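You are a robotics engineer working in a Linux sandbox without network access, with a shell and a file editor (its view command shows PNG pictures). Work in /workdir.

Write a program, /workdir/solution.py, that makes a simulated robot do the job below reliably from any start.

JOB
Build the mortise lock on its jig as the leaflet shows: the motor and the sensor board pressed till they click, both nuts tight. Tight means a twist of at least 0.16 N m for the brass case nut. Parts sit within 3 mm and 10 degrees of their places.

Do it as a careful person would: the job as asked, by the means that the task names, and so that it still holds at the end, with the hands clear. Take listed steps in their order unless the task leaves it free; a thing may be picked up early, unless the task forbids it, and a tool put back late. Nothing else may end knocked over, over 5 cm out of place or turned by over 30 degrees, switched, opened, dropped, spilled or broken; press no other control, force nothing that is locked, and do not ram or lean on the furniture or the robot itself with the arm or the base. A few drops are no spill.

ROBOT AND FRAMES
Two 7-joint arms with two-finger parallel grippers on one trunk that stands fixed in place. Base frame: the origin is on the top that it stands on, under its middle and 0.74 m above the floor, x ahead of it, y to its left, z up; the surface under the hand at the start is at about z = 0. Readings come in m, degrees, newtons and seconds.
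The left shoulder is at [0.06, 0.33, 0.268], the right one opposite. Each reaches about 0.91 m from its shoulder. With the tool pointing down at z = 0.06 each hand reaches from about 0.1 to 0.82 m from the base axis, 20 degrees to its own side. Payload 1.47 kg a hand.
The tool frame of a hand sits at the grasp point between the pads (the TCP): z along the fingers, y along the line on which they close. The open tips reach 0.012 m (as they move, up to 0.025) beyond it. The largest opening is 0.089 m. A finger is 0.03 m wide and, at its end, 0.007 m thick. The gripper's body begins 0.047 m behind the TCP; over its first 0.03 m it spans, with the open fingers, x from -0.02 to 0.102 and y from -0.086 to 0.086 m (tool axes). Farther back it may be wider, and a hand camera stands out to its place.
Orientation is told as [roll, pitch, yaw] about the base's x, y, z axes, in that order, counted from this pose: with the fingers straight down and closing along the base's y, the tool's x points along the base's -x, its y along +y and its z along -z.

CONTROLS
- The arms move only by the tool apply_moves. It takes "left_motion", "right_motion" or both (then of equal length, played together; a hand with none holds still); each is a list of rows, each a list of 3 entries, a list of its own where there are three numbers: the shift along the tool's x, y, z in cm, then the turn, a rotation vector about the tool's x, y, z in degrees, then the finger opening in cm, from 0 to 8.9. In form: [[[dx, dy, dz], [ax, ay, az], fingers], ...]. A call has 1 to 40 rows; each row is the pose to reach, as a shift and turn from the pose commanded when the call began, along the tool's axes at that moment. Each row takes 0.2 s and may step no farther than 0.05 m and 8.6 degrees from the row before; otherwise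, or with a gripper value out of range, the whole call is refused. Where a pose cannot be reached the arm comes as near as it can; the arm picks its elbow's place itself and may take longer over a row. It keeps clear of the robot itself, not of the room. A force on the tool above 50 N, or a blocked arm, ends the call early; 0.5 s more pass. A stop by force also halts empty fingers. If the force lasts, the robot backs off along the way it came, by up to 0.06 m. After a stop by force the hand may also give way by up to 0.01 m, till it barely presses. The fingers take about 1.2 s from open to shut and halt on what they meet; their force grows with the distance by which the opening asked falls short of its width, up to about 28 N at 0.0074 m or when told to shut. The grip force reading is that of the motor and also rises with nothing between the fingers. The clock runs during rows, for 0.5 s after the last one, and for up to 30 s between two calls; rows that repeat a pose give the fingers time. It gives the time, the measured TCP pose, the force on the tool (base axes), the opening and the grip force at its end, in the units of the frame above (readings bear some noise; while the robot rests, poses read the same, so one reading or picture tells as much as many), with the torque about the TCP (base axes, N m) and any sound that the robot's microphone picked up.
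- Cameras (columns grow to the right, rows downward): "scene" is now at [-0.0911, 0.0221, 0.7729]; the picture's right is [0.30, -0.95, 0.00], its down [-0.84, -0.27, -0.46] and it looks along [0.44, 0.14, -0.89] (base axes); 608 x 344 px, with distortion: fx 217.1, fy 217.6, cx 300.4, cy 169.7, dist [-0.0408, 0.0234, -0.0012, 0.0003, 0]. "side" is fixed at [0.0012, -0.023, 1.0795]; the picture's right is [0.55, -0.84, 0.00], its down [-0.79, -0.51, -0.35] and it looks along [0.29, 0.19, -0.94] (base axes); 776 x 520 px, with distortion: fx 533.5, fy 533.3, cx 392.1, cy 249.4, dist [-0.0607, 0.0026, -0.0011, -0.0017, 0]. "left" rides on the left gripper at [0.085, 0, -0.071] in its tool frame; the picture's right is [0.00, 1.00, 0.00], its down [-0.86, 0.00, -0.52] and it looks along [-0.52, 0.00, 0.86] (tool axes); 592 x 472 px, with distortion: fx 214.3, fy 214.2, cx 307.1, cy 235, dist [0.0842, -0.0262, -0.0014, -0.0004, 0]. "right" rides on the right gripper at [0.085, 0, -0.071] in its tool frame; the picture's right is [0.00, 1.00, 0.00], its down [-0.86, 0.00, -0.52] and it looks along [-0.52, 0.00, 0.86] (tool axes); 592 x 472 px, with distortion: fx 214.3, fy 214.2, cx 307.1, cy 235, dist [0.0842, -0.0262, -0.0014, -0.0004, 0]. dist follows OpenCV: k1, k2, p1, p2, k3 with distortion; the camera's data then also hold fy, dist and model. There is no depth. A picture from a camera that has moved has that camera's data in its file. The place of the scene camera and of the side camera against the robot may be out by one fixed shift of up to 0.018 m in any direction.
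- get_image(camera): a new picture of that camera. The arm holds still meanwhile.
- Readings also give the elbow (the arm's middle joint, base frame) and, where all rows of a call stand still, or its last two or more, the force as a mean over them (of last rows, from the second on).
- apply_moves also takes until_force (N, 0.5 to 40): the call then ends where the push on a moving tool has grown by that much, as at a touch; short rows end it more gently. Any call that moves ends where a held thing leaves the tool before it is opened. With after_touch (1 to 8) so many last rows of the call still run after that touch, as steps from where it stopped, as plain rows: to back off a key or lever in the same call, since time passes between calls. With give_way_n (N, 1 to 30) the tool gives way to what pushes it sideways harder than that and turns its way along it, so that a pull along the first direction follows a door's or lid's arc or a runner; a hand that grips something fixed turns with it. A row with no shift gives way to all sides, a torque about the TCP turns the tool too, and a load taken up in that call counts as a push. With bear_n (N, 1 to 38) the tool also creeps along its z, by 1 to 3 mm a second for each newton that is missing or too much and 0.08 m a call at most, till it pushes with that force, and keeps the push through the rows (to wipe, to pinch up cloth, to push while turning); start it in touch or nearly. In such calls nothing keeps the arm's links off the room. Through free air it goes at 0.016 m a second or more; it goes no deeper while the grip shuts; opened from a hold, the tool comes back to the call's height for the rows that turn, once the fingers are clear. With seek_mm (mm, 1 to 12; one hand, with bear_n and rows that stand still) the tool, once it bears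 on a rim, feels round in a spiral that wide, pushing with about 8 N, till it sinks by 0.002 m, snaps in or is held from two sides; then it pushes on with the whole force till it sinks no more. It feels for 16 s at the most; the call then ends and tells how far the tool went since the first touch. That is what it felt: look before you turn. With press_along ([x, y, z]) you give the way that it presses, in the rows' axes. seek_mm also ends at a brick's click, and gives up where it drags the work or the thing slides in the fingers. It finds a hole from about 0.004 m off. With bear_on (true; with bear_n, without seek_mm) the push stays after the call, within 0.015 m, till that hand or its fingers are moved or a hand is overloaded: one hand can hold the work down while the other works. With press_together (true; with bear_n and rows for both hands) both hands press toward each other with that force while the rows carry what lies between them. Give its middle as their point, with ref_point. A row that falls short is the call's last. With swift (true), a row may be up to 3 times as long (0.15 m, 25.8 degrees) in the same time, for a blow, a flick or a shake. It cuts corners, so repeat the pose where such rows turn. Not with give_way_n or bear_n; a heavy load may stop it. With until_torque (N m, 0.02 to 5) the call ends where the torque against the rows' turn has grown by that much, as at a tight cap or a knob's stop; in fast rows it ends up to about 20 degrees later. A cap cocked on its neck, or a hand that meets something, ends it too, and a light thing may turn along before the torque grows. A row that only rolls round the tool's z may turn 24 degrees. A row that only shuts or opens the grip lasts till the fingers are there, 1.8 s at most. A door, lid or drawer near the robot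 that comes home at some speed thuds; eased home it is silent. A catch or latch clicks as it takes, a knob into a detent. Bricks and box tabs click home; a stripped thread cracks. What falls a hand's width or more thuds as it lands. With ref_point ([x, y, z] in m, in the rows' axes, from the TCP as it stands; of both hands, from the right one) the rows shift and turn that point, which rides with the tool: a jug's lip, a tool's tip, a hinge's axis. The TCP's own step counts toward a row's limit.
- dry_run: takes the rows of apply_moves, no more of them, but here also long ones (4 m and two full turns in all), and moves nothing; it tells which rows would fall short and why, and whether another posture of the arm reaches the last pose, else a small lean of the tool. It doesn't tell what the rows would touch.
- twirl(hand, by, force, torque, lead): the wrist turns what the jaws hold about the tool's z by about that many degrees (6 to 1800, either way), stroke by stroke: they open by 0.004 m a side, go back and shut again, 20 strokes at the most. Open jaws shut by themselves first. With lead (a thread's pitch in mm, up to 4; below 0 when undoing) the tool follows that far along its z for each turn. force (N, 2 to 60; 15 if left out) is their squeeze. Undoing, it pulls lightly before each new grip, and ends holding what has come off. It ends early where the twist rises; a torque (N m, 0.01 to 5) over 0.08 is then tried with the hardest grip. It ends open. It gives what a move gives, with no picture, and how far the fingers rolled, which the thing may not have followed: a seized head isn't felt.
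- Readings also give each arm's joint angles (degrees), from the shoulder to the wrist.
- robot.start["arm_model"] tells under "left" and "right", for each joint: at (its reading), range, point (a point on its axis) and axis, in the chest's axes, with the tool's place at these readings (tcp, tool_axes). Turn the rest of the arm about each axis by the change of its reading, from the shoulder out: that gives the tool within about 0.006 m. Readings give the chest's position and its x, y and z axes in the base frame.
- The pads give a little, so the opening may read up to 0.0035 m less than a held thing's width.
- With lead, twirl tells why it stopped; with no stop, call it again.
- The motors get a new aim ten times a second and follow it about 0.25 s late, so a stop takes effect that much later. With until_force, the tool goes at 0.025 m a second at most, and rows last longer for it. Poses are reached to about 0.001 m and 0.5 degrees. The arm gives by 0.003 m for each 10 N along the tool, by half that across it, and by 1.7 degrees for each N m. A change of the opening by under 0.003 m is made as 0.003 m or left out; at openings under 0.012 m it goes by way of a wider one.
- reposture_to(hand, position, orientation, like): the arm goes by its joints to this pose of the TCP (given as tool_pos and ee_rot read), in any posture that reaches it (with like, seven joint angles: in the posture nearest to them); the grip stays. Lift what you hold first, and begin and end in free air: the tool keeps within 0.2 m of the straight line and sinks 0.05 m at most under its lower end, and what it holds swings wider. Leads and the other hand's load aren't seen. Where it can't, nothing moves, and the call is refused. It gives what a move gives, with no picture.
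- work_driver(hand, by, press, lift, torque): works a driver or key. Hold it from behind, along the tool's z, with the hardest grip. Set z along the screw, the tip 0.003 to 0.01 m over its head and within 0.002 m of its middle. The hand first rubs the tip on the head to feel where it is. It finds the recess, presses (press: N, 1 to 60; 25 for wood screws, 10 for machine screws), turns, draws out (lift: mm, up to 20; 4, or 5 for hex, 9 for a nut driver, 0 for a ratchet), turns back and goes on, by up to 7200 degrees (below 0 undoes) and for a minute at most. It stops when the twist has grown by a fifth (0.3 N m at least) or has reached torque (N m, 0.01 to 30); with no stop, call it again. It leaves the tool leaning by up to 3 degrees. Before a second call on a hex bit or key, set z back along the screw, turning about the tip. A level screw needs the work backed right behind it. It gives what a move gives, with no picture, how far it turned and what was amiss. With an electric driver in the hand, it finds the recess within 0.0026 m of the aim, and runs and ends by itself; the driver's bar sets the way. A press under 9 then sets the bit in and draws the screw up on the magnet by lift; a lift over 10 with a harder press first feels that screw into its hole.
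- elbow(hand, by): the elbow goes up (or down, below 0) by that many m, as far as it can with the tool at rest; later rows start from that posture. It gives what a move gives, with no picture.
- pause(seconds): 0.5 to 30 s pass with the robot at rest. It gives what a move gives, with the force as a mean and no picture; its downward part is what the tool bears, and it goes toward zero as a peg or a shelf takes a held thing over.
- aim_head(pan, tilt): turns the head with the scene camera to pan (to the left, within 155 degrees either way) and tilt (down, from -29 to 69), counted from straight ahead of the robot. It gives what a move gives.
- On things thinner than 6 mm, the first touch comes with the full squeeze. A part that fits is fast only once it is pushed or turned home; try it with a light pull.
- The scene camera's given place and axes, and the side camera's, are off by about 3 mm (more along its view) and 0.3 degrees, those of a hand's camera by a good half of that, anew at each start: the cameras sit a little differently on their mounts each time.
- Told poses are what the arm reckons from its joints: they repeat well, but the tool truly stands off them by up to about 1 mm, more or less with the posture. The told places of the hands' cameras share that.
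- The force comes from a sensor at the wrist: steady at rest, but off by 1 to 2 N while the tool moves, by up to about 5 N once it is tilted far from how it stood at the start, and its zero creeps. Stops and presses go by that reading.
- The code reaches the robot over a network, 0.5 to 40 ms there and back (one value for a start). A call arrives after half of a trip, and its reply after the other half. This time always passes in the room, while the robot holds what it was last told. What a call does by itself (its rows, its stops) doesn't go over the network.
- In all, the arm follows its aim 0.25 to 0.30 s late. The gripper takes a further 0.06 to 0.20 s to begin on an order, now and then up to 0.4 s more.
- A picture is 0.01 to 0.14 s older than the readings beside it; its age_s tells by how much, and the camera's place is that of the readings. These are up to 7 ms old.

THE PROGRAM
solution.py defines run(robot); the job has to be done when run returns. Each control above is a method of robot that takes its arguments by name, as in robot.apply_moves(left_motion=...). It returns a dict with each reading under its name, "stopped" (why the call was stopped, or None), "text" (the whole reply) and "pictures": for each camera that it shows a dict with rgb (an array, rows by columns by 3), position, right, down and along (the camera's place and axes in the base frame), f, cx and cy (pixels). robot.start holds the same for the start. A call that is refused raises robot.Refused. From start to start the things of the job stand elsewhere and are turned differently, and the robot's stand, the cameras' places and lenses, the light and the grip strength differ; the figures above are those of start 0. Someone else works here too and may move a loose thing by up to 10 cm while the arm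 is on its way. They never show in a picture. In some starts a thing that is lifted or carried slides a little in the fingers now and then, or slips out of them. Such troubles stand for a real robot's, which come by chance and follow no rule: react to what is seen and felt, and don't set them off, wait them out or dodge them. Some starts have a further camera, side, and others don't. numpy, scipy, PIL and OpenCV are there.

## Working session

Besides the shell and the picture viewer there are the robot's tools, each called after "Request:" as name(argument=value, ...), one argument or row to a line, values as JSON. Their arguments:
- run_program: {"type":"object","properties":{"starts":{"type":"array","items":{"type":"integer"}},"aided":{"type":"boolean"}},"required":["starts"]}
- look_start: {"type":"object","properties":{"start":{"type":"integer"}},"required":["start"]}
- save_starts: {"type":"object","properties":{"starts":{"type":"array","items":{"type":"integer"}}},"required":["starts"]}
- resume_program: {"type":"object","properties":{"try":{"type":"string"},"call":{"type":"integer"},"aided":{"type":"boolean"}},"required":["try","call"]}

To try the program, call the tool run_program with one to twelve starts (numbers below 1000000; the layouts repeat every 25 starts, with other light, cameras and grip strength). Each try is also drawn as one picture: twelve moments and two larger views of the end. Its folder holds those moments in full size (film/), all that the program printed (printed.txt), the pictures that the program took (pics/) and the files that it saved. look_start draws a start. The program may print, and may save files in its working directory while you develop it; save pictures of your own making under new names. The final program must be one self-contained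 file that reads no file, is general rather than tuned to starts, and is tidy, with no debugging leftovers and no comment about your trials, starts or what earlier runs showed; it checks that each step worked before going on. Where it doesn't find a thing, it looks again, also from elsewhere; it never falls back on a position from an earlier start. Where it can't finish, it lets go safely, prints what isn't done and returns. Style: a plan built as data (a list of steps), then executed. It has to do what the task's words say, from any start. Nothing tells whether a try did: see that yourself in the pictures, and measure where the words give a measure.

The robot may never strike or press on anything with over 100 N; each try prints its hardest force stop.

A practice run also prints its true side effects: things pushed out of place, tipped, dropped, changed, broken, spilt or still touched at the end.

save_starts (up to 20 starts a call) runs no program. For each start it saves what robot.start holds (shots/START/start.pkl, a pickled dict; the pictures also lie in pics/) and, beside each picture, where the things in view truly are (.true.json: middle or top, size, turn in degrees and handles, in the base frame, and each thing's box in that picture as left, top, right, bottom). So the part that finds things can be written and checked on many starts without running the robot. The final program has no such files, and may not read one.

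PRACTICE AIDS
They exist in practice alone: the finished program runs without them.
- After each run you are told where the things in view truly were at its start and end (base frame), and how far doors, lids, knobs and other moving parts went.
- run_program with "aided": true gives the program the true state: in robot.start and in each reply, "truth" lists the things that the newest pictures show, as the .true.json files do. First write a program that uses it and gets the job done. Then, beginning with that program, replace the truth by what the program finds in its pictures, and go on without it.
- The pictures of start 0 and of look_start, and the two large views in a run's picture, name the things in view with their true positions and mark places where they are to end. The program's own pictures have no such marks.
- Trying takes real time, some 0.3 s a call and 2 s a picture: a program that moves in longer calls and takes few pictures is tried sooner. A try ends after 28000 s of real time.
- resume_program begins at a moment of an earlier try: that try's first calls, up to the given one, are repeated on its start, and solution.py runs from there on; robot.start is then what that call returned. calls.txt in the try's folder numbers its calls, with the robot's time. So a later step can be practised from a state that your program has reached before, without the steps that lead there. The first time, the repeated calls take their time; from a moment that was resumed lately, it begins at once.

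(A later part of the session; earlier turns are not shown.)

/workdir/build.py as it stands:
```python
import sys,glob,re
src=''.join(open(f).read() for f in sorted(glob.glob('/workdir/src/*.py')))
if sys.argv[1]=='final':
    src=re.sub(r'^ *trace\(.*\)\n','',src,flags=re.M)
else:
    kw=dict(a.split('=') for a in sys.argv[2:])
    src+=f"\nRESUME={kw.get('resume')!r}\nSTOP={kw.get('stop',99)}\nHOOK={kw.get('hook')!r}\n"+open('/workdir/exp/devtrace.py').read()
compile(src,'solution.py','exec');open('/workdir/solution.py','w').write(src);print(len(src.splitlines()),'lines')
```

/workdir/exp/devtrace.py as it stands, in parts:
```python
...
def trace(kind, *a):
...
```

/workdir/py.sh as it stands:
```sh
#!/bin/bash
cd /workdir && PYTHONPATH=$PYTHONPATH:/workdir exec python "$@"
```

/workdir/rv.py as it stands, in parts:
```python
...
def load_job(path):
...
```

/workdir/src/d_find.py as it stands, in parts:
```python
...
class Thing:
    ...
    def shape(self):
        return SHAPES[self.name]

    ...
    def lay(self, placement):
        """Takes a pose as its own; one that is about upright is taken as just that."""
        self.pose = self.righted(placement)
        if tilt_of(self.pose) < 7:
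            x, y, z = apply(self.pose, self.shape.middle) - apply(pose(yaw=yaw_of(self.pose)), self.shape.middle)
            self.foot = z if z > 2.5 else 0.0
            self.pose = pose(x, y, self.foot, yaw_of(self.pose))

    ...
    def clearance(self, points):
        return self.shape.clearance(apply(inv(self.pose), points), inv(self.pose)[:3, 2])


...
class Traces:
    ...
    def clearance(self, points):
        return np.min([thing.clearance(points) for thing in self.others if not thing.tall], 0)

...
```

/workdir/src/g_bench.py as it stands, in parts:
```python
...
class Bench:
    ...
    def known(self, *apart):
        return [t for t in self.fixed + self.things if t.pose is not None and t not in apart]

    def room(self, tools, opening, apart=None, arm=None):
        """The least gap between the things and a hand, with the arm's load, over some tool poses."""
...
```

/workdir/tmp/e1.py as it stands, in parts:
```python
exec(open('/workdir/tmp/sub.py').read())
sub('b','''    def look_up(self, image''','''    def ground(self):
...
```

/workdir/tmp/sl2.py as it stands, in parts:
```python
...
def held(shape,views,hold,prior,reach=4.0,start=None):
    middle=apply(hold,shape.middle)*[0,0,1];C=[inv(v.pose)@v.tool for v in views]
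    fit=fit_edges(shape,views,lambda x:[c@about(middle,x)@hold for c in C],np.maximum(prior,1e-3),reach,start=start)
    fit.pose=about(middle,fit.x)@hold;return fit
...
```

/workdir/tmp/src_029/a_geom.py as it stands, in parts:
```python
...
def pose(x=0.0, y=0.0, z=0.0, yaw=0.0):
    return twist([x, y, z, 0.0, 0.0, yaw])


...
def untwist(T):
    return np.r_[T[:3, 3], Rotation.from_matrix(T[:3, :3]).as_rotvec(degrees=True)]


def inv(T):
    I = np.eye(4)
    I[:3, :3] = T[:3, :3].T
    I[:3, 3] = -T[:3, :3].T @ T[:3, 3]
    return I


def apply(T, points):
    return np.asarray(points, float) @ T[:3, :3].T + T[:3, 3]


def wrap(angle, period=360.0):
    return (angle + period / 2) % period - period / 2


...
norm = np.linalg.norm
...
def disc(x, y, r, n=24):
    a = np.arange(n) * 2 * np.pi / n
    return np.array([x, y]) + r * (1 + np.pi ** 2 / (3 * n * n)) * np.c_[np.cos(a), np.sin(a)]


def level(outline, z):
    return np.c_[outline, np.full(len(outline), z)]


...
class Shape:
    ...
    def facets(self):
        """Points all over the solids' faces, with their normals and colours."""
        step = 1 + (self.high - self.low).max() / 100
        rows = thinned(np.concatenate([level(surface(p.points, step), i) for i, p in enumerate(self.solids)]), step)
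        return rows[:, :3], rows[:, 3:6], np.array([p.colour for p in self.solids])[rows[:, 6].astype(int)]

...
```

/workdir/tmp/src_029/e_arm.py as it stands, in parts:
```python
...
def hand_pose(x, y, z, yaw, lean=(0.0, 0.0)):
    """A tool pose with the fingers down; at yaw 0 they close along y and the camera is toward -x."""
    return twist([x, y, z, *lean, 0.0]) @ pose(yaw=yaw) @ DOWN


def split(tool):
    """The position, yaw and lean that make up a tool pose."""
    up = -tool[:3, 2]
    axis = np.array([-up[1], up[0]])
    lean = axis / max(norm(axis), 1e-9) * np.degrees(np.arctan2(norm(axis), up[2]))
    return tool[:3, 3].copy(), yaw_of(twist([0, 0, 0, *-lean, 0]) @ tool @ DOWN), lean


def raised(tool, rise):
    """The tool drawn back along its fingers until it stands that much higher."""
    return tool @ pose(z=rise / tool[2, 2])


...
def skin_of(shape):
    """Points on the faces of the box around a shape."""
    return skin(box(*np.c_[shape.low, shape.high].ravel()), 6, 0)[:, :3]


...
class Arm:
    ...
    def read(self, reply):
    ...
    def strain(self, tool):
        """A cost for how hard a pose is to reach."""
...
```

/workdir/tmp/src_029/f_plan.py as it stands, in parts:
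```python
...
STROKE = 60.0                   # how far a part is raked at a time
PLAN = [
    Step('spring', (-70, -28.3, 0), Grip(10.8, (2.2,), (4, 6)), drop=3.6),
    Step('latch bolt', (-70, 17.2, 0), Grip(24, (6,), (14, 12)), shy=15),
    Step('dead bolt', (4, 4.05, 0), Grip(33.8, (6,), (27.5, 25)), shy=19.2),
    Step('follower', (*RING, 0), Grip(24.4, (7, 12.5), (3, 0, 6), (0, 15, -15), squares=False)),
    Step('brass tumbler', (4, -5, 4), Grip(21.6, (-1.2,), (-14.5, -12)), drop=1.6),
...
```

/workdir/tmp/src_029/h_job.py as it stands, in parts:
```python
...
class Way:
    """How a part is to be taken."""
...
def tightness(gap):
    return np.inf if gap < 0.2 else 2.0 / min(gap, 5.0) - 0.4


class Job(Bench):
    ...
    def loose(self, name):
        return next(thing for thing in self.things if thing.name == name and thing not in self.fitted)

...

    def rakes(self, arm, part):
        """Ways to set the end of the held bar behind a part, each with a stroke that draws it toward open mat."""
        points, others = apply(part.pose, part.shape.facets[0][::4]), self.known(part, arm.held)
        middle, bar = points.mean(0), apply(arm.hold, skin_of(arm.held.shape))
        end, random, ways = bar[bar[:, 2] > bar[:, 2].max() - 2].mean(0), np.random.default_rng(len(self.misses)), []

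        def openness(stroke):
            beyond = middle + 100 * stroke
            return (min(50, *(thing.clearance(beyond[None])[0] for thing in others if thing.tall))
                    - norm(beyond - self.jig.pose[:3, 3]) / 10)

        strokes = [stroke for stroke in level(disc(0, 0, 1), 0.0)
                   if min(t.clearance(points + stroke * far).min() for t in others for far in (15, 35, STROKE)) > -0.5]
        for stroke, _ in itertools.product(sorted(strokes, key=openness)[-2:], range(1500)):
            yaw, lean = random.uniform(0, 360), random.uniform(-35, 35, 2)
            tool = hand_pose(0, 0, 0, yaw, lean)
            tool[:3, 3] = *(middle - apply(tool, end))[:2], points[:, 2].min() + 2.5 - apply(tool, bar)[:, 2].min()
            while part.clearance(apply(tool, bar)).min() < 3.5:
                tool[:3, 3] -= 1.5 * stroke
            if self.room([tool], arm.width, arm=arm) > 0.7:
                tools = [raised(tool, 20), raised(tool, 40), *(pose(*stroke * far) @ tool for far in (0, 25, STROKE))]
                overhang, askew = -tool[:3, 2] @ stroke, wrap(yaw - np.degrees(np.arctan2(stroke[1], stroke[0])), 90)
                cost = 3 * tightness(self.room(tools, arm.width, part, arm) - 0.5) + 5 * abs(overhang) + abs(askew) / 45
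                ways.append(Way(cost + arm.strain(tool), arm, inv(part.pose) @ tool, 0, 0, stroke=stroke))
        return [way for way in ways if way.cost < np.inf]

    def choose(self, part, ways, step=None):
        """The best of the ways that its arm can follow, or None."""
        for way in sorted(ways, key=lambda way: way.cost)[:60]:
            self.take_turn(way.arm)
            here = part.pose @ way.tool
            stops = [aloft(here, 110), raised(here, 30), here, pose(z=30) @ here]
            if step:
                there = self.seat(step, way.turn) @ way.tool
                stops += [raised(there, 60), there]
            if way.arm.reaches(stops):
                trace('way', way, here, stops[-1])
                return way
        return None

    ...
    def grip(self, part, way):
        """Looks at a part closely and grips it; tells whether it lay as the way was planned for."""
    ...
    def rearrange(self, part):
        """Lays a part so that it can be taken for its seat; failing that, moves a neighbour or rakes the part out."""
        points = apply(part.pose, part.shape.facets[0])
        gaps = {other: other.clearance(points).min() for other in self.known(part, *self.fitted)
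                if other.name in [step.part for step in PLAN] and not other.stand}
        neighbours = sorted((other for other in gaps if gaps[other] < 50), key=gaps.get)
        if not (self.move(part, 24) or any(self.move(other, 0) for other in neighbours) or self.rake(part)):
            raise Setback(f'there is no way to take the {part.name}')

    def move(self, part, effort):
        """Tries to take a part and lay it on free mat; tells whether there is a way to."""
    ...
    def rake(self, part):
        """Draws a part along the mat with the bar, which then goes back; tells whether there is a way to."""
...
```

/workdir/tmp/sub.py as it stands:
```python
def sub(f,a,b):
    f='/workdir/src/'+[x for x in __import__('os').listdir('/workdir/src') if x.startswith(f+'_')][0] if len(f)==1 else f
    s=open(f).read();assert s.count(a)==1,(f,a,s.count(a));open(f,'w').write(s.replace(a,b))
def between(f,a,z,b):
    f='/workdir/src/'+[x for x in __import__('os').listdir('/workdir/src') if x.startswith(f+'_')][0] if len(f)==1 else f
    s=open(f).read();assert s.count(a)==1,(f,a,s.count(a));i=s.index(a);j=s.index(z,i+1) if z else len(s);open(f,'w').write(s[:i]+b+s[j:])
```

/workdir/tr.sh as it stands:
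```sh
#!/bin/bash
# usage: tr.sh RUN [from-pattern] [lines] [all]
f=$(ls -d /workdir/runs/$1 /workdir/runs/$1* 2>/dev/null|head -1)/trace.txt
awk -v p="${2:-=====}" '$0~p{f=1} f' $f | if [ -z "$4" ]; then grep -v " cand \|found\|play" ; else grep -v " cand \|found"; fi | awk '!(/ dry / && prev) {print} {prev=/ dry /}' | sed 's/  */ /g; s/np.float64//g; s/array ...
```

```bash
cd /workdir; cat > tmp/e2.py <<'E'
exec(open('/workdir/tmp/sub.py').read())
between('h','    def rakes(self','    def choose(','''    def rakes(self, arm, part):
        """Ways to set the end of the held bar behind a part, each with a stroke that draws it toward open mat."""
        points, others = apply(part.pose, part.shape.facets[0][::4]), self.known(part, arm.held)
        middle, bar = points.mean(0), apply(arm.hold, skin_of(arm.held.shape))
        end, random, ways = bar[bar[:, 2] > bar[:, 2].max() - 2].mean(0), np.random.default_rng(len(self.misses)), []
        snug = min(min(thing.clearance(points).min() for thing in others), 0) - 0.5
        for stroke in level(disc(0, 0, 1), 0.0):
            if min(thing.clearance(points + stroke * far).min() for thing in others for far in (15, 35, STROKE)) < snug:
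                continue
            beyond = middle + 100 * stroke
            cramped = (norm(beyond - self.jig.pose[:3, 3]) / 10
                       - min(50, *(thing.clearance(beyond[None])[0] for thing in others if thing.tall))) / 10
            for yaw, lean in zip(random.uniform(0, 360, 600), random.uniform(-42, 42, (600, 2))):
                tool = hand_pose(0, 0, 0, yaw, lean)
                tool[:3, 3] = *(middle - apply(tool, end))[:2], points[:, 2].min() + 2.5 - apply(tool, bar)[:, 2].min()
                while part.clearance(apply(tool, bar)).min() < 3.5:
                    tool[:3, 3] -= 1.5 * stroke
                if (strain := arm.strain(tool)) < np.inf and self.room([tool], arm.width, arm=arm) > 0.7:
                    tools = [raised(tool, 20), raised(tool, 40), *(pose(*stroke * far) @ tool for far in (0, 25, STROKE))]
                    askew = wrap(yaw - np.degrees(np.arctan2(stroke[1], stroke[0])), 90)
                    cost = (3 * tightness(self.room(tools, arm.width, part, arm) - 0.5) + cramped + strain
                            + 5 * abs(tool[:3, 2] @ stroke) + abs(askew) / 45)
                    ways.append(Way(cost, arm, inv(part.pose) @ tool, 0, 0, stroke=stroke))
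        return [way for way in ways if way.cost < np.inf]

''')
sub('h','''        if not (self.move(part, 24) or any(self.move(other, 0) for other in neighbours) or self.rake(part)):
''','''        remedies = [functools.partial(self.move, part, 24), *(functools.partial(self.move, other, 0) for other in neighbours)]
        remedies.insert(0 if len(self.misses) % 3 == 2 else len(remedies), functools.partial(self.rake, part))
        if not any(remedy() for remedy in remedies):
''')
E
python tmp/e2.py; cat > tmp/rk.py <<'E'
from rv import *
import time
for st in ('runs/031_start32/state_0546.pkl','runs/029_start9/state_0090.pkl'):
    job,step=load_job(st);part=job.loose('spring');job.misses=[]
    if part.pose is None: part.lay(part.last)
    arm=job.arms[1];bar=job.loose('bar');arm.held=bar;arm.width=8;arm.hold=inv(next(PLAN[-1].grip.tools())[1])
    t=time.time();ways=sorted(job.rakes(arm,part),key=lambda w:w.cost);print(len(ways),time.time()-t,untwist(part.pose))
    for w in ways[:8]:
        T=part.pose@w.tool;p,y,l=split(T);print(round(w.cost,1),p,round(y),norm(l).round(),w.stroke,arm.strain(T).round(1),round(job.room([T],8,arm=arm),1))
E
./py.sh tmp/rk.py
```

```text
378 13.570608615875244 [116.55 281.12   0.     0.     0.   149.43]
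-2.0 [140.19 226.87  53.53] 55 49.0 [0.71 0.71 0.  ] 0.3 3.9
-1.9 [166.98 276.96  61.91] 155 39.0 [-0.5  -0.87  0.  ] 0.3 3.7
-1.7 [140.73 243.35  66.11] 138 33.0 [0.5  0.87 0.  ] 0.3 3.9
-1.6 [138.84 222.64  51.34] 60 52.0 [0.71 0.71 0.  ] 0.3 3.5
-1.6 [122.22 233.24  66.51] 126 32.0 [0.71 0.71 0.  ] 0.3 4.6
-1.5 [169.55 268.    55.96] 153 47.0 [-0.5  -0.87  0.  ] 0.3 4.6
-1.4 [138.24 235.13  60.69] 113 41.0 [0.71 0.71 0.  ] 0.3 4.0
-1.3 [138.61 229.38  56.72] 61 46.0 [0.71 0.71 0.  ] 0.8 3.5
8 9.655523300170898 [612.86 431.83  -0.    -0.     0.    12.02]
3.3 [596.1  436.09  69.57] 101 27.0 [-1.01  0.    0.  ] 1.4 4.6
4.1 [586.26 429.82  60.86] 86 40.0 [-0.97  0.26  0.  ] 1.3 4.4
4.3 [588.71 432.28  64.15] 101 36.0 [-0.97  0.26  0.  ] 1.3 4.6
4.9 [585.36 426.8   60.77] -96 41.0 [-1.01  0.    0.  ] 1.3 3.3
5.8 [587.46 429.24  63.09] -78 38.0 [-0.97  0.26  0.  ] 1.3 2.6
6.2 [595.97 430.16  69.64] -53 28.0 [-1.01  0.    0.  ] 1.4 2.1
8.0 [586.28 438.22  63.79] 66 37.0 [-0.97 -0.26  0.  ] 1.3 2.9
11.8 [586.84 426.99  63.39] -58 38.0 [-1.01  0.    0.  ] 1.3 1.2
```

```bash
cd /workdir; python build.py dev stop=1 resume=/workdir/runs/028_start32/state_0121.pkl
```

```text
2168 lines
```

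Request:
resume_program(
  try="028_start32",
  call=121,
  aided=true,
)

```text
start 32: the program ran to its end; ended at 527 s after 397 calls; force stops 0; side effects: none; picture: runs/032_start32/film.png
truly, at the start (base frame, m): brass latch bolt middle [0.175, 0.238, 0.009], turned -114.0 degrees; red bolt spring middle [0.152, 0.329, 0.006], turned -179.0 degrees; bronze follower middle [0.284, 0.309, 0.01], turned 57.0 degrees; steel dead bolt middle [0.41, 0.65, 0.009], turned -62.0 degrees; brass tumbler plate middle [0.397, 0.354, 0.018], turned -87.0 degrees; blue tumbler plate middle [0.394, 0.406, 0.018], turned -87.0 degrees; copper tumbler plate middle [0.391, 0.458, 0.018], turned -87.0 degrees; large white gear middle [0.369, -0.027, 0.008], turned -2.0 degrees; small black gear middle [0.299, -0.084, 0.008], turned -58.0 degrees; yellow spacer sleeve middle [0.232, 0.54, 0.01], turned 73.0 degrees; yellow spacer sleeve middle [0.483, 0.45, 0.01], turned 103.0 degrees; mortise case cover middle [0.363, -0.294, 0.014], turned -112.0 degrees; square handle bar middle [0.403, 0.582, 0.04], turned -87.0 degrees; brass case nut middle [0.385, -0.08, 0.009], turned -72.0 degrees; brass case nut middle [0.146, 0.124, 0.009], turned -54.0 degrees; worm drive motor middle [0.435, -0.036, 0.008], turned -84.0 degrees
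truly, at the end (base frame, m): brass latch bolt middle [0.296, 0.389, 0.009], turned -60.0 degrees; red bolt spring middle [0.276, 0.239, 0.021], turned -90.0 degrees; bronze follower middle [0.284, 0.309, 0.01], turned 57.0 degrees; steel dead bolt middle [0.41, 0.65, 0.009], turned -62.0 degrees; brass tumbler plate middle [0.397, 0.354, 0.018], turned -87.0 degrees; blue tumbler plate middle [0.394, 0.406, 0.018], turned -87.0 degrees; copper tumbler plate middle [0.391, 0.458, 0.018], turned -87.0 degrees; large white gear middle [0.369, -0.027, 0.008], turned -2.0 degrees; small black gear middle [0.299, -0.084, 0.008], turned -58.0 degrees; yellow spacer sleeve middle [0.232, 0.54, 0.01], turned 73.0 degrees; yellow spacer sleeve middle [0.483, 0.45, 0.01], turned 103.0 degrees; mortise case cover middle [0.363, -0.294, 0.014], turned -112.0 degrees; square handle bar middle [0.403, 0.582, 0.04], turned -86.0 degrees; brass case nut middle [0.385, -0.08, 0.009], turned -72.0 degrees; brass case nut middle [0.146, 0.124, 0.009], turned -54.0 degrees; worm drive motor middle [0.435, -0.036, 0.008], turned -84.0 degrees
```

```bash
cd /workdir; W=170 ./tr.sh 032_start32 "spring 2" 50 | grep -v " dry "
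```

```text
[245 235s] ===== 0 spring 2 cpu 16
[253 248s] note repostured [-0.2, -28.9, 0.1, 127.2, 0.1, 81.8, -0.3] None
[266 264s] examined spring [115.06 281.18 5.5 ] worth 0.43 m 0.78 s 1.07 c 0.74 sh 0.60 su 0.99 [115.36 281.76 0.14 2.85 152.39] err [ -0.84 -0.05 -0.37 -179.61 180. ] TR
[267 264s] way left cost 1.75 open 18.0 [ 403.61 581.59 80.77 -171.63 0. ] [ 403.61 581.59 110.77 -171.63 0. ]
[276 276s] see bar m 0.75 c 0.54 [403.5 582.71 8. 0. 94.11] d [ 0. 0. -0. 0. -0. 0.01] err [ 0.5 0.71 -0. -178.89 0. ]
[279 282s] gripped 7.9 of 8 [0.1 0.1 0.1] 27.5
[280 282s] held m 0.36 n 73 [ 0.03 -0.02 0. -0. -0. -0.31] err [ 0.47 -0.45 0. 179.11 0. ]
[283 284s] way left cost -2.04 open 0.0 [136.31 225.01 54.2 134.12 48.29] [136.31 225.01 84.2 134.12 48.29]
[296 323s] ===== 0 spring 3 cpu 33
[309 339s] examined spring [115.16 281.95 5.5 ] worth 0.58 m 0.77 s 1.48 c 0.68 sh 0.99 su 1.00 [139.93 321.04 0.11 2.68 -30.11] err [ 24.15 38.91 -0.39 -2.11 180. ] TRUE
[350 358s] way left cost 2.57 open 21.8 [169.28 239.63 30.22 155.78 15. ] [169.28 239.63 60.22 155.78 15. ]
[358 366s] see latch bolt m 0.77 c 0.93 [ 174.21 237.69 0. 0. -114.17] d [-0. 0. 0. -0. -0. -0.] err [-0.79 -0.31 -0.7 -0.17 0. ]
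[361 371s] gripped 12.0 of 11.8 [-0.1 0.1 0. ] 27.8
[362 371s] held m 0.70 n 283 [ 0.02 0.01 -0. 0. -0. 0.02] err [-0.59 0.18 -0.71 -0.2 0. ]
[368 376s] vacant 500 taken 0.00
[370 380s] laid early 0.1 [295.75 388.83 0.1 0.1 -60.1 ] hand [ 291. 386.1 29.5 -150.1 14.9]
[373 383s] ===== 0 spring 4 cpu 44
[413 393s] way left cost 1.75 open 18.0 [ 403.52 582.59 80.67 -175.69 0. ] [ 403.52 582.59 110.67 -175.69 0. ]
[421 397s] see bar m 0.72 c 0.52 [403.32 582.74 7.9 0. 94.39] d [ 0. -0. -0. 0. -0. 0.01] err [ 287.32 334.74 11.9 -129.61 48. ]
[424 402s] gripped 7.9 of 8 [ 0. -0.5 -0.1] 28.1
[425 402s] held m 0.43 n 78 [ 0.06 0.05 0. -0. -0. 0.31] err [ 287.36 334.94 11.9 -129.81 48. ]
[428 404s] way left cost -2.67 open 0.0 [ 176.73 348.65 64.24 -163.69 35.85] [ 176.73 348.65 94.24 -163.69 35.85]
[442 447s] ===== 0 spring 5 cpu 65
[455 462s] examined spring [140.15 320.91 5.5 ] worth 0.62 m 0.83 s 1.49 c 0.72 sh 0.96 su 0.97 [166.37 299.39 -0.31 3.35 -33.5 ] err [ -0.52 0.09 -0.82 -1.5 120. ] TRUE 
[456 462s] way left cost 3.63 open 35.4 [180.22 290. 28.36 146.5 15. ] [180.22 290. 58.36 146.5 15. ]
[465 474s] see spring m 0.81 c 0.52 [166.79 299.09 -0. 0. -31.8 ] d [ 0. -0. -0. -0. 0. 0.01] err [ -0.21 0.09 -0.5 0.2 120. ]
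[468 479s] gripped 25.7 of 25.399999999999995 [-0.9 -0.9 0.6] 28.0
[469 479s] held m 0.44 n 82 [ 0.05 0. 0. -0. 0. 0.17] err [ -0.23 0.03 -0.48 0. 120. ]
[475 485s] vacant 591 taken 0.00
[477 489s] laid early 0.3 [199.28 130.68 0.13 3.6 -90.18] hand [199.3 118.4 31.2 89.9 3.6]
[480 492s] ===== 0 spring 6 cpu 72
[481 492s] way left cost 3.59 open 20.8 [202.76 130.29 27.08 180. 0. ] [279.15 240.12 42.08 179.77 0. ]
[490 500s] see spring m 0.85 c 0.73 [198.67 129.35 -0. 0. -90.96] d [ 0.01 -0. -0. -0. -0. -0.03] err [ -0.33 0.35 -0.5 -0.96 118. ]
[493 504s] gripped 11.3 of 10.8 [-0.2 -0.1 -0.2] 28.5
[494 504s] held m 0.80 n 28 [ 0.01 -0.01 0. -0. 0. 0.02] err [ -0.29 0.12 -0.51 -0.22 120. ]
[503 509s] jig m 0.76 [303.84 170.1 14.85 -0.16 0.11 -89.96]
[503 509s] held m 0.84 n 56 [-0. -0. 0. -0. 0.04 0.01] err [ -0.31 -0.33 -0.59 -0.33 120. ]
[503 509s] slid? 0.84 -> 0.96 px 2.1 [-0.02 -0.01 0.51 -0. 9.89 -0.02]
[504 515s] lowered False [ 0.6 -0.12 3.31 -0.16 0.1 -0.36] [-0.1 0. -0.1]
[514 522s] check spring m 0.74 [ 0.76 0.04 0.43 0.17 0.33 -0.21] err [ -0.48 0.29 -0.07 -0.18 120. ]
[518 527s] end cpu 73 mem 160
```

```bash
cd /workdir; python build.py dev; cp -r src tmp/src_033
```

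```text
2168 lines
```

Request:
run_program(
  starts=[34,50,52,55,58,61],
  aided=true,
)

```text
start 34: the program ran to its end; ended at 1227 s after 816 calls; force stops 0; side effects: none; picture: runs/033_start34/film.png
truly, at the start (base frame, m): brass latch bolt middle [0.244, 0.619, 0.009], turned 88.0 degrees; red bolt spring middle [0.612, 0.433, 0.006], turned 12.0 degrees; bronze follower middle [0.267, 0.379, 0.01], turned 102.0 degrees; steel dead bolt middle [0.233, 0.498, 0.009], turned -3.0 degrees; brass tumbler plate middle [0.415, 0.352, 0.018], turned -90.0 degrees; blue tumbler plate middle [0.415, 0.404, 0.018], turned -90.0 degrees; copper tumbler plate middle [0.415, 0.456, 0.018], turned -90.0 degrees; large white gear middle [0.44, 0.112, 0.008], turned 2.0 degrees; small black gear middle [0.161, 0.01, 0.008], turned -149.0 degrees; yellow spacer sleeve middle [0.492, 0.48, 0.01], turned -17.0 degrees; yellow spacer sleeve middle [0.342, 0.451, 0.01], turned -105.0 degrees; mortise case cover middle [0.556, -0.147, 0.014], turned 3.0 degrees; square handle bar middle [0.433, 0.58, 0.04], turned -90.0 degrees; brass case nut middle [0.365, 0.014, 0.009], turned 163.0 degrees; brass case nut middle [0.142, 0.075, 0.009], turned 98.0 degrees; worm drive motor middle [0.276, 0.018, 0.008], turned -65.0 degrees
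truly, at the end (base frame, m): brass latch bolt middle [0.322, 0.24, 0.024], turned -90.0 degrees; red bolt spring middle [0.276, 0.239, 0.021], turned 90.0 degrees; bronze follower middle [0.304, 0.219, 0.025], turned -90.0 degrees; brass tumbler plate middle [0.3, 0.169, 0.021], turned -90.0 degrees; blue tumbler plate middle [0.299, 0.168, 0.025], turned -90.0 degrees; copper tumbler plate middle [0.299, 0.168, 0.029], turned -90.0 degrees; large white gear middle [0.294, 0.124, 0.023], turned 16.0 degrees; small black gear middle [0.318, 0.108, 0.023], turned -177.0 degrees; yellow spacer sleeve middle [0.34, 0.206, 0.025], turned -76.0 degrees; yellow spacer sleeve middle [0.266, 0.14, 0.025], turned -151.0 degrees; mortise case cover middle [0.304, 0.17, 0.033], turned -90.0 degrees; square handle bar middle [0.304, 0.206, 0.047], turned -90.0 degrees; brass case nut middle [0.266, 0.141, 0.046], turned 95.0 degrees; brass case nut middle [0.339, 0.206, 0.046], turned 47.0 degrees; worm drive motor middle [0.297, 0.091, 0.023], turned -90.0 degrees; bolt sensor board middle [0.344, 0.124, 0.023], turned -90.0 degrees

start 50: the program ran to its end; ended at 1351 s after 911 calls; force stops 0; side effects: none; picture: runs/033_start50/film.png
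truly, at the start (base frame, m): brass latch bolt middle [0.507, 0.427, 0.009], turned -37.0 degrees; red bolt spring middle [0.443, 0.237, 0.006], turned -137.0 degrees; bronze follower middle [0.248, 0.515, 0.01], turned -23.0 degrees; steel dead bolt middle [0.369, 0.696, 0.009], turned 105.0 degrees; brass tumbler plate middle [0.402, 0.358, 0.018], turned -80.0 degrees; blue tumbler plate middle [0.393, 0.41, 0.018], turned -80.0 degrees; copper tumbler plate middle [0.384, 0.461, 0.018], turned -80.0 degrees; large white gear middle [0.228, -0.042, 0.008], turned -8.0 degrees; small black gear middle [0.427, -0.151, 0.008], turned 179.0 degrees; yellow spacer sleeve middle [0.384, 0.642, 0.01], turned 157.0 degrees; yellow spacer sleeve middle [0.249, 0.409, 0.01], turned -5.0 degrees; mortise case cover middle [0.427, 0.021, 0.014], turned -97.0 degrees; square handle bar middle [0.379, 0.586, 0.04], turned -80.0 degrees; brass case nut middle [0.475, -0.119, 0.009], turned 1.0 degrees; brass case nut middle [0.36, -0.202, 0.009], turned -80.0 degrees; worm drive motor middle [0.147, -0.217, 0.008], turned -175.0 degrees
truly, at the end (base frame, m): brass latch bolt middle [0.322, 0.24, 0.024], turned -90.0 degrees; red bolt spring middle [0.276, 0.239, 0.021], turned -90.0 degrees; bronze follower middle [0.304, 0.22, 0.025], turned -92.0 degrees; steel dead bolt middle [0.309, 0.166, 0.024], turned -90.0 degrees; brass tumbler plate middle [0.299, 0.169, 0.021], turned -90.0 degrees; blue tumbler plate middle [0.299, 0.168, 0.025], turned -91.0 degrees; copper tumbler plate middle [0.3, 0.168, 0.029], turned -90.0 degrees; small black gear middle [0.318, 0.108, 0.023], turned 142.0 degrees; yellow spacer sleeve middle [0.266, 0.141, 0.025], turned 128.0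 degrees; yellow spacer sleeve middle [0.339, 0.206, 0.025], turned -35.0 degrees; mortise case cover middle [0.304, 0.169, 0.033], turned -90.0 degrees; square handle bar middle [0.304, 0.207, 0.047], turned 178.0 degrees; brass case nut middle [0.266, 0.141, 0.046], turned -65.0 degrees; brass case nut middle [0.339, 0.206, 0.046], turned -124.0 degrees; worm drive motor middle [0.297, 0.091, 0.023], turned -90.0 degrees; bolt sensor board middle [0.344, 0.124, 0.023], turned -90.0 degrees

start 52: the program ran to its end; ended at 1138 s after 762 calls; force stops 0; side effects: none; picture: runs/033_start52/film.png
truly, at the start (base frame, m): brass latch bolt middle [0.205, 0.382, 0.009], turned -12.0 degrees; red bolt spring middle [0.228, 0.546, 0.006], turned 117.0 degrees; bronze follower middle [0.503, 0.472, 0.01], turned 89.0 degrees; steel dead bolt middle [0.313, 0.664, 0.009], turned 143.0 degrees; brass tumbler plate middle [0.415, 0.352, 0.018], turned -90.0 degrees; blue tumbler plate middle [0.415, 0.404, 0.018], turned -90.0 degrees; copper tumbler plate middle [0.415, 0.456, 0.018], turned -90.0 degrees; large white gear middle [0.441, 0.18, 0.008], turned -177.0 degrees; small black gear middle [0.388, 0.079, 0.008], turned 135.0 degrees; yellow spacer sleeve middle [0.466, 0.298, 0.01], turned 83.0 degrees; yellow spacer sleeve middle [0.474, 0.385, 0.01], turned -52.0 degrees; mortise case cover middle [0.513, -0.238, 0.014], turned 90.0 degrees; square handle bar middle [0.433, 0.58, 0.04], turned -90.0 degrees; brass case nut middle [0.213, -0.036, 0.009], turned 35.0 degrees; brass case nut middle [0.464, -0.008, 0.009], turned 88.0 degrees; worm drive motor middle [0.156, -0.156, 0.008], turned 161.0 degrees
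truly, at the end (base frame, m): red bolt spring middle [0.277, 0.24, 0.021], turned 89.0 degrees; bronze follower middle [0.304, 0.219, 0.025], turned -89.0 degrees; steel dead bolt middle [0.308, 0.166, 0.024], turned -90.0 degrees; brass tumbler plate middle [0.299, 0.168, 0.021], turned -89.0 degrees; blue tumbler plate middle [0.3, 0.168, 0.025], turned -89.0 degrees; copper tumbler plate middle [0.299, 0.168, 0.029], turned -89.0 degrees; large white gear middle [0.293, 0.124, 0.023], turned -176.0 degrees; small black gear middle [0.318, 0.107, 0.023], turned -150.0 degrees; yellow spacer sleeve middle [0.267, 0.141, 0.025], turned 37.0 degrees; yellow spacer sleeve middle [0.339, 0.205, 0.025], turned -54.0 degrees; mortise case cover middle [0.304, 0.171, 0.033], turned -90.0 degrees; square handle bar middle [0.304, 0.206, 0.047], turned -179.0 degrees; brass case nut middle [0.339, 0.206, 0.046], turned -16.0 degrees; brass case nut middle [0.266, 0.141, 0.046], turned 23.0 degrees; worm drive motor middle [0.297, 0.091, 0.023], turned -90.0 degrees; bolt sensor board middle [0.344, 0.124, 0.023], turned -91.0 degrees

start 55: the program ran to its end; ended at 1092 s after 756 calls; force stops 0; side effects: none; picture: runs/033_start55/film.png
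truly, at the start (base frame, m): brass latch bolt middle [0.172, 0.333, 0.009], turned -138.0 degrees; red bolt spring middle [0.177, 0.272, 0.006], turned 168.0 degrees; bronze follower middle [0.414, 0.109, 0.01], turned 174.0 degrees; steel dead bolt middle [0.355, 0.675, 0.009], turned 37.0 degrees; brass tumbler plate middle [0.436, 0.356, 0.018], turned -87.0 degrees; blue tumbler plate middle [0.434, 0.408, 0.018], turned -87.0 degrees; copper tumbler plate middle [0.431, 0.46, 0.018], turned -87.0 degrees; large white gear middle [0.24, -0.082, 0.008], turned -86.0 degrees; small black gear middle [0.482, -0.146, 0.008], turned 45.0 degrees; yellow spacer sleeve middle [0.368, 0.498, 0.01], turned 116.0 degrees; yellow spacer sleeve middle [0.227, 0.433, 0.01], turned 98.0 degrees; mortise case cover middle [0.364, -0.238, 0.014], turned 92.0 degrees; square handle bar middle [0.443, 0.585, 0.04], turned -87.0 degrees; brass case nut middle [0.305, -0.087, 0.009], turned -93.0 degrees; brass case nut middle [0.433, -0.009, 0.009], turned -82.0 degrees; worm drive motor middle [0.426, 0.248, 0.008], turned -1.0 degrees
truly, at the end (base frame, m): brass latch bolt middle [0.322, 0.24, 0.024], turned -90.0 degrees; red bolt spring middle [0.276, 0.241, 0.021], turned -90.0 degrees; bronze follower middle [0.303, 0.219, 0.025], turned -89.0 degrees; steel dead bolt middle [0.309, 0.166, 0.024], turned -90.0 degrees; brass tumbler plate middle [0.299, 0.169, 0.021], turned -90.0 degrees; blue tumbler plate middle [0.299, 0.169, 0.025], turned -89.0 degrees; copper tumbler plate middle [0.3, 0.168, 0.029], turned -89.0 degrees; large white gear middle [0.293, 0.124, 0.023], turned -39.0 degrees; small black gear middle [0.318, 0.108, 0.023], turned -15.0 degrees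; yellow spacer sleeve middle [0.267, 0.141, 0.025], turned 68.0 degrees; yellow spacer sleeve middle [0.34, 0.206, 0.025], turned 68.0 degrees; mortise case cover middle [0.304, 0.171, 0.033], turned -90.0 degrees; square handle bar middle [0.304, 0.206, 0.047], turned -179.0 degrees; brass case nut middle [0.339, 0.206, 0.046], turned -144.0 degrees; brass case nut middle [0.266, 0.141, 0.046], turned -149.0 degrees; worm drive motor middle [0.296, 0.091, 0.023], turned -91.0 degrees

start 58: the program ran to its end; ended at 1067 s after 736 calls; force stops 0; side effects: none; picture: runs/033_start58/film.png
truly, at the start (base frame, m): brass latch bolt middle [0.329, 0.536, 0.009], turned -21.0 degrees; red bolt spring middle [0.293, 0.393, 0.006], turned 176.0 degrees; bronze follower middle [0.141, 0.231, 0.01], turned -6.0 degrees; steel dead bolt middle [0.497, 0.693, 0.009], turned 149.0 degrees; brass tumbler plate middle [0.407, 0.355, 0.018], turned -90.0 degrees; blue tumbler plate middle [0.407, 0.407, 0.018], turned -90.0 degrees; copper tumbler plate middle [0.408, 0.459, 0.018], turned -90.0 degrees; large white gear middle [0.199, 0.089, 0.008], turned 83.0 degrees; small black gear middle [0.42, 0.157, 0.008], turned -108.0 degrees; yellow spacer sleeve middle [0.503, 0.43, 0.01], turned -111.0 degrees; yellow spacer sleeve middle [0.485, 0.532, 0.01], turned 41.0 degrees; mortise case cover middle [0.499, -0.212, 0.014], turned 84.0 degrees; square handle bar middle [0.426, 0.582, 0.04], turned -90.0 degrees; brass case nut middle [0.201, -0.025, 0.009], turned -79.0 degrees; brass case nut middle [0.382, -0.166, 0.009], turned 118.0 degrees; worm drive motor middle [0.27, -0.173, 0.008], turned 129.0 degrees
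truly, at the end (base frame, m): brass latch bolt middle [0.322, 0.24, 0.024], turned -90.0 degrees; red bolt spring middle [0.276, 0.24, 0.021], turned 90.0 degrees; bronze follower middle [0.303, 0.219, 0.025], turned -90.0 degrees; steel dead bolt middle [0.308, 0.166, 0.024], turned -90.0 degrees; brass tumbler plate middle [0.299, 0.168, 0.021], turned -90.0 degrees; blue tumbler plate middle [0.299, 0.168, 0.025], turned -91.0 degrees; copper tumbler plate middle [0.3, 0.168, 0.029], turned -90.0 degrees; large white gear middle [0.293, 0.124, 0.023], turned 128.0 degrees; small black gear middle [0.318, 0.108, 0.023], turned 178.0 degrees; yellow spacer sleeve middle [0.339, 0.206, 0.025], turned -112.0 degrees; yellow spacer sleeve middle [0.267, 0.141, 0.025], turned -5.0 degrees; mortise case cover middle [0.304, 0.17, 0.033], turned -90.0 degrees; square handle bar middle [0.303, 0.206, 0.047], turned -90.0 degrees; brass case nut middle [0.339, 0.206, 0.046], turned -123.0 degrees; brass case nut middle [0.266, 0.141, 0.046], turned 59.0 degrees; worm drive motor middle [0.296, 0.091, 0.023], turned -90.0 degrees

start 61: the program ran to its end; ended at 1088 s after 731 calls; force stops 0; side effects: none; picture: runs/033_start61/film.png
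truly, at the start (base frame, m): brass latch bolt middle [0.261, 0.365, 0.009], turned 138.0 degrees; red bolt spring middle [0.432, 0.261, 0.006], turned 123.0 degrees; bronze follower middle [0.24, 0.474, 0.01], turned -176.0 degrees; steel dead bolt middle [0.517, 0.526, 0.009], turned 174.0 degrees; brass tumbler plate middle [0.418, 0.335, 0.018], turned -93.0 degrees; blue tumbler plate middle [0.421, 0.387, 0.018], turned -93.0 degrees; copper tumbler plate middle [0.423, 0.439, 0.018], turned -93.0 degrees; large white gear middle [0.125, 0.043, 0.008], turned -9.0 degrees; small black gear middle [0.36, -0.165, 0.008], turned 113.0 degrees; yellow spacer sleeve middle [0.29, 0.548, 0.01], turned 27.0 degrees; yellow spacer sleeve middle [0.329, 0.687, 0.01], turned -45.0 degrees; mortise case cover middle [0.444, -0.195, 0.014], turned -88.0 degrees; square handle bar middle [0.447, 0.561, 0.04], turned -93.0 degrees; brass case nut middle [0.398, 0.102, 0.009], turned 63.0 degrees; brass case nut middle [0.423, -0.009, 0.009], turned 98.0 degrees; worm drive motor middle [0.549, -0.13, 0.008], turned -163.0 degrees
truly, at the end (base frame, m): brass latch bolt middle [0.321, 0.24, 0.024], turned -90.0 degrees; red bolt spring middle [0.276, 0.241, 0.021], turned 90.0 degrees; bronze follower middle [0.303, 0.22, 0.025], turned -89.0 degrees; steel dead bolt middle [0.308, 0.166, 0.024], turned -90.0 degrees; brass tumbler plate middle [0.299, 0.168, 0.021], turned -90.0 degrees; blue tumbler plate middle [0.299, 0.168, 0.025], turned -89.0 degrees; copper tumbler plate middle [0.3, 0.168, 0.029], turned -89.0 degrees; large white gear middle [0.293, 0.124, 0.023], turned 51.0 degrees; small black gear middle [0.318, 0.108, 0.023], turned 67.0 degrees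; yellow spacer sleeve middle [0.34, 0.206, 0.025], turned -20.0 degrees; yellow spacer sleeve middle [0.267, 0.141, 0.025], turned -108.0 degrees; mortise case cover middle [0.304, 0.17, 0.033], turned -90.0 degrees; square handle bar middle [0.303, 0.207, 0.047], turned -89.0 degrees; brass case nut middle [0.266, 0.141, 0.046], turned -92.0 degrees; brass case nut middle [0.339, 0.206, 0.046], turned 42.0 degrees; worm drive motor middle [0.297, 0.091, 0.023], turned -90.0 degrees
```

```bash
cd /workdir; cat > bs.sh <<'E'
#!/bin/bash
# batch summary
for d in /workdir/runs/$1_start*; do
echo "== $(basename $d) $(tail -1 $d/trace.txt) $(cat $d/printed.txt 2>/dev/null | head -c 200)"
awk '/=====/{s=$4" "$5" "$6} /SETBACK|NOTHING|Traceback|repostured|laid early/{sub(/^\[/,""); print "   ",$1,"("s")",$4,$5,$6,$7,$8,$9,$10,$11,$12,$13}' $d/trace.txt | cut -c1-120 | head -${2:-14}
echo "    pressed:" $(grep "note pressed" $d/trace.txt | sed 's/.*note pressed//; s/[][]//g' | awk '{printf "%.1f/%.0fN/%s ", $1,$4,($0~/snap/?"snap":"NONE")}') " nuts:" $(grep "note twirled" $d/trace.txt | grep -v None | sed 's/.*note twirled//' | awk '{printf "%.1f/%d/%s ", $1,$2,($0~/torque asked/?"tight":$0)}') " heard:" $(grep -o "'heard': '[^']*'" $d/trace.txt | sort | uniq -c | tr -s ' \n' ' ')
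done
E
chmod +x bs.sh; ./bs.sh 033; ./bs.sh 029 3
```

```text
== 033_start34 [816 1227s] end cpu 243 mem 407 
    165 (0 spring 2) early 0.1 [416.54 277.96 0.12 0.12 0.02] hand [421. 300.3
    489 (8 motor 0) early 0.0 [245.28 -36.84 -0. 0.1 -59.82] hand [214.3 -54.8
    pressed: 0.3/29N/snap 0.9/28N/snap  nuts: 22.7/2145/tight 22.7/2147/tight  heard: 2 'heard': 'snap'
== 033_start50 [911 1351s] end cpu 124 mem 409 
    167 (2 dead bolt) repostured [0.2, -29.1, 0.0, 127.5, -0.2, 81.5, -0.1] None 
    326 (6 copper tumbler) SETBACK the copper tumbler slipped in the fingers  
    436 (8 motor 0) early -0.1 [ 220.58 -159.15 -0.15 0.06 -179.92] hand [
    602 (12 sleeve 0) SETBACK the sleeve slipped in the fingers   
    611 (12 sleeve 1) repostured [0.2, -29.0, -0.2, 127.3, 0.0, 81.7, 0.1] None 
    641 (12 sleeve 1) early -0.4 [317.77 341.74 7.73 89.89 157.35] hand [ 325.8
    673 (12 sleeve 2) early -0.4 [322.31 361.09 7.53 89.82 172.58] hand [319.2 356.8
    704 (12 sleeve 3) early 0.0 [ 319.82 372.72 1.32 12.1 -150. ] hand
    713 (12 sleeve 4) repostured [-1.0, -29.4, 0.7, 127.6, 0.4, 81.5, -0.5] None 
    pressed: 0.9/21N/snap 2.1/28N/snap  nuts: 22.8/2153/tight 22.6/2146/tight  heard: 2 'heard': 'snap'
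== 033_start52 [762 1138s] end cpu 74 mem 428 
    148 (1 latch bolt) early 0.2 [277.95 428.22 0.24 0.12 -0.07] hand [277.7 437.6
    241 (3 follower 0) early 0.5 [317.89 495.34 0.5 0.1 89.82] hand [306.4 502.
    pressed: 0.5/31N/snap 1.6/17N/snap  nuts: 22.3/2153/tight 23.2/2147/tight  heard: 2 'heard': 'snap'
== 033_start55 [756 1092s] end cpu 59 mem 405 
    114 (0 spring 0) early 0.2 [200.56 136. 0.11 3.7 149.92] hand [198.8 137.
    174 (1 latch bolt) early 0.4 [ 298.66 416.78 0.36 0.13 -120.11] hand [329.1
    pressed: 0.6/27N/snap 1.0/28N/snap  nuts: 22.7/2103/tight 22.5/2145/tight  heard: 2 'heard': 'snap'
== 033_start58 [736 1067s] end cpu 62 mem 413 
    217 (3 follower 0) early -0.1 [276.53 456.51 -0.15 0.23 89.97] hand [276.5 468.4
    pressed: 0.8/19N/snap 1.1/24N/snap  nuts: 23.2/2151/tight 23.6/2153/tight  heard: 2 'heard': 'snap'
== 033_start61 [731 1088s] end cpu 60 mem 411 
    184 (2 dead bolt) early -0.0 [ 418.25 688.29 0.14 0.32 -179.96] hand [398.4
    pressed: 0.8/20N/snap 0.9/15N/snap  nuts: 22.3/2143/tight 22.7/2146/tight  heard: 2 'heard': 'snap'
== 029_start29 [831 1188s] end cpu 92 mem 402 
    168 (2 dead bolt) repostured [0.0, -29.2, 0.1, 127.4, -0.1, 81.6, 0.1] None 
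    334 (6 copper tumbler) SETBACK the copper tumbler slipped in the fingers  
    444 (8 motor 0) early 0.0 [209.76 505.1 -0.04 0.18 119.81] hand [ 246.4
    pressed: 1.0/34N/snap 1.3/18N/snap  nuts: 23.2/2144/tight 23.2/2146/tight  heard: 2 'heard': 'snap'
== 029_start3 [810 1156s] end cpu 73 mem 403 
    114 (0 spring 0) early 0.2 [419.67 254.6 0.2 0.2 -0.04] hand [419.8 254.6
    175 (1 latch bolt) early -0.2 [242.31 493.11 -0.17 0.07 59.7 ] hand [253.7
    488 (9 black gear) early -0.1 [199.5 115.43 -0.08 0. 60.1 ] hand [196.2
    pressed: 1.5/32N/snap 1.2/16N/snap  nuts: 21.3/2153/tight 20.7/2147/tight  heard: 2 'heard': 'snap'
== 029_start32 [844 1199s] end cpu 78 mem 415 
    108 (0 spring 0) SETBACK the left arm did not get through: None 
    116 (0 spring 1) early 0.4 [296.92 370.31 0.28 3.52 -0.22] hand [295.4 370.5
    187 (1 latch bolt) early -0.0 [ 175.81 52.99 -0.03 0.19 -149.92] hand [172.8
    pressed: 0.8/27N/snap 1.3/21N/snap  nuts: 22.1/2152/tight 22.4/2145/tight  heard: 2 'heard': 'snap'
== 029_start34 [308 808s] end cpu 935 mem 405 Stopped because there is no way to take the spring. Not fitted: spring, latch bolt, dead bolt, follower, brass tumbler, blue tumbler, copper tumbler, sensor board, motor, black gear, white gear, sleev
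    111 (0 spring 1) bar NOTHING        
    134 (0 spring 2) SETBACK there is no way to take the spring 
    147 (0 spring 3) SETBACK there is no way to take the spring 
    pressed:  nuts:  heard:
== 029_start5 [2618 3608s] end cpu 800 mem 432 Stopped because the bar is not rightly between the fingers. Not fitted: bar.
    114 (0 spring 0) early 0.6 [197.39 130.75 0.44 3.6 149.97] hand [194.7 132.4
    174 (1 latch bolt) early 0.9 [ 295.9 411.67 0.79 0.15 -119.96] hand [326.8
    295 (4 brass tumbler) SETBACK the brass tumbler slipped in the fingers  
    pressed: 0.8/28N/snap 1.1/28N/snap  nuts: 22.9/2102/tight 22.2/2145/tight  heard: 2 'heard': 'snap'
== 029_start9 [804 1222s] end cpu 186 mem 410 
    159 (0 spring 1) early -0.1 [341.98 390.69 -0.15 0.17 179.98] hand [345.3 411.4
    473 (8 motor 0) early -0.1 [290.75 -44.66 -0.15 0.14 -60.03] hand [264.2 -60.
    pressed: 0.5/26N/snap 1.0/13N/snap  nuts: 23.8/2144/tight 22.8/2146/tight  heard: 2 'heard': 'snap'
```

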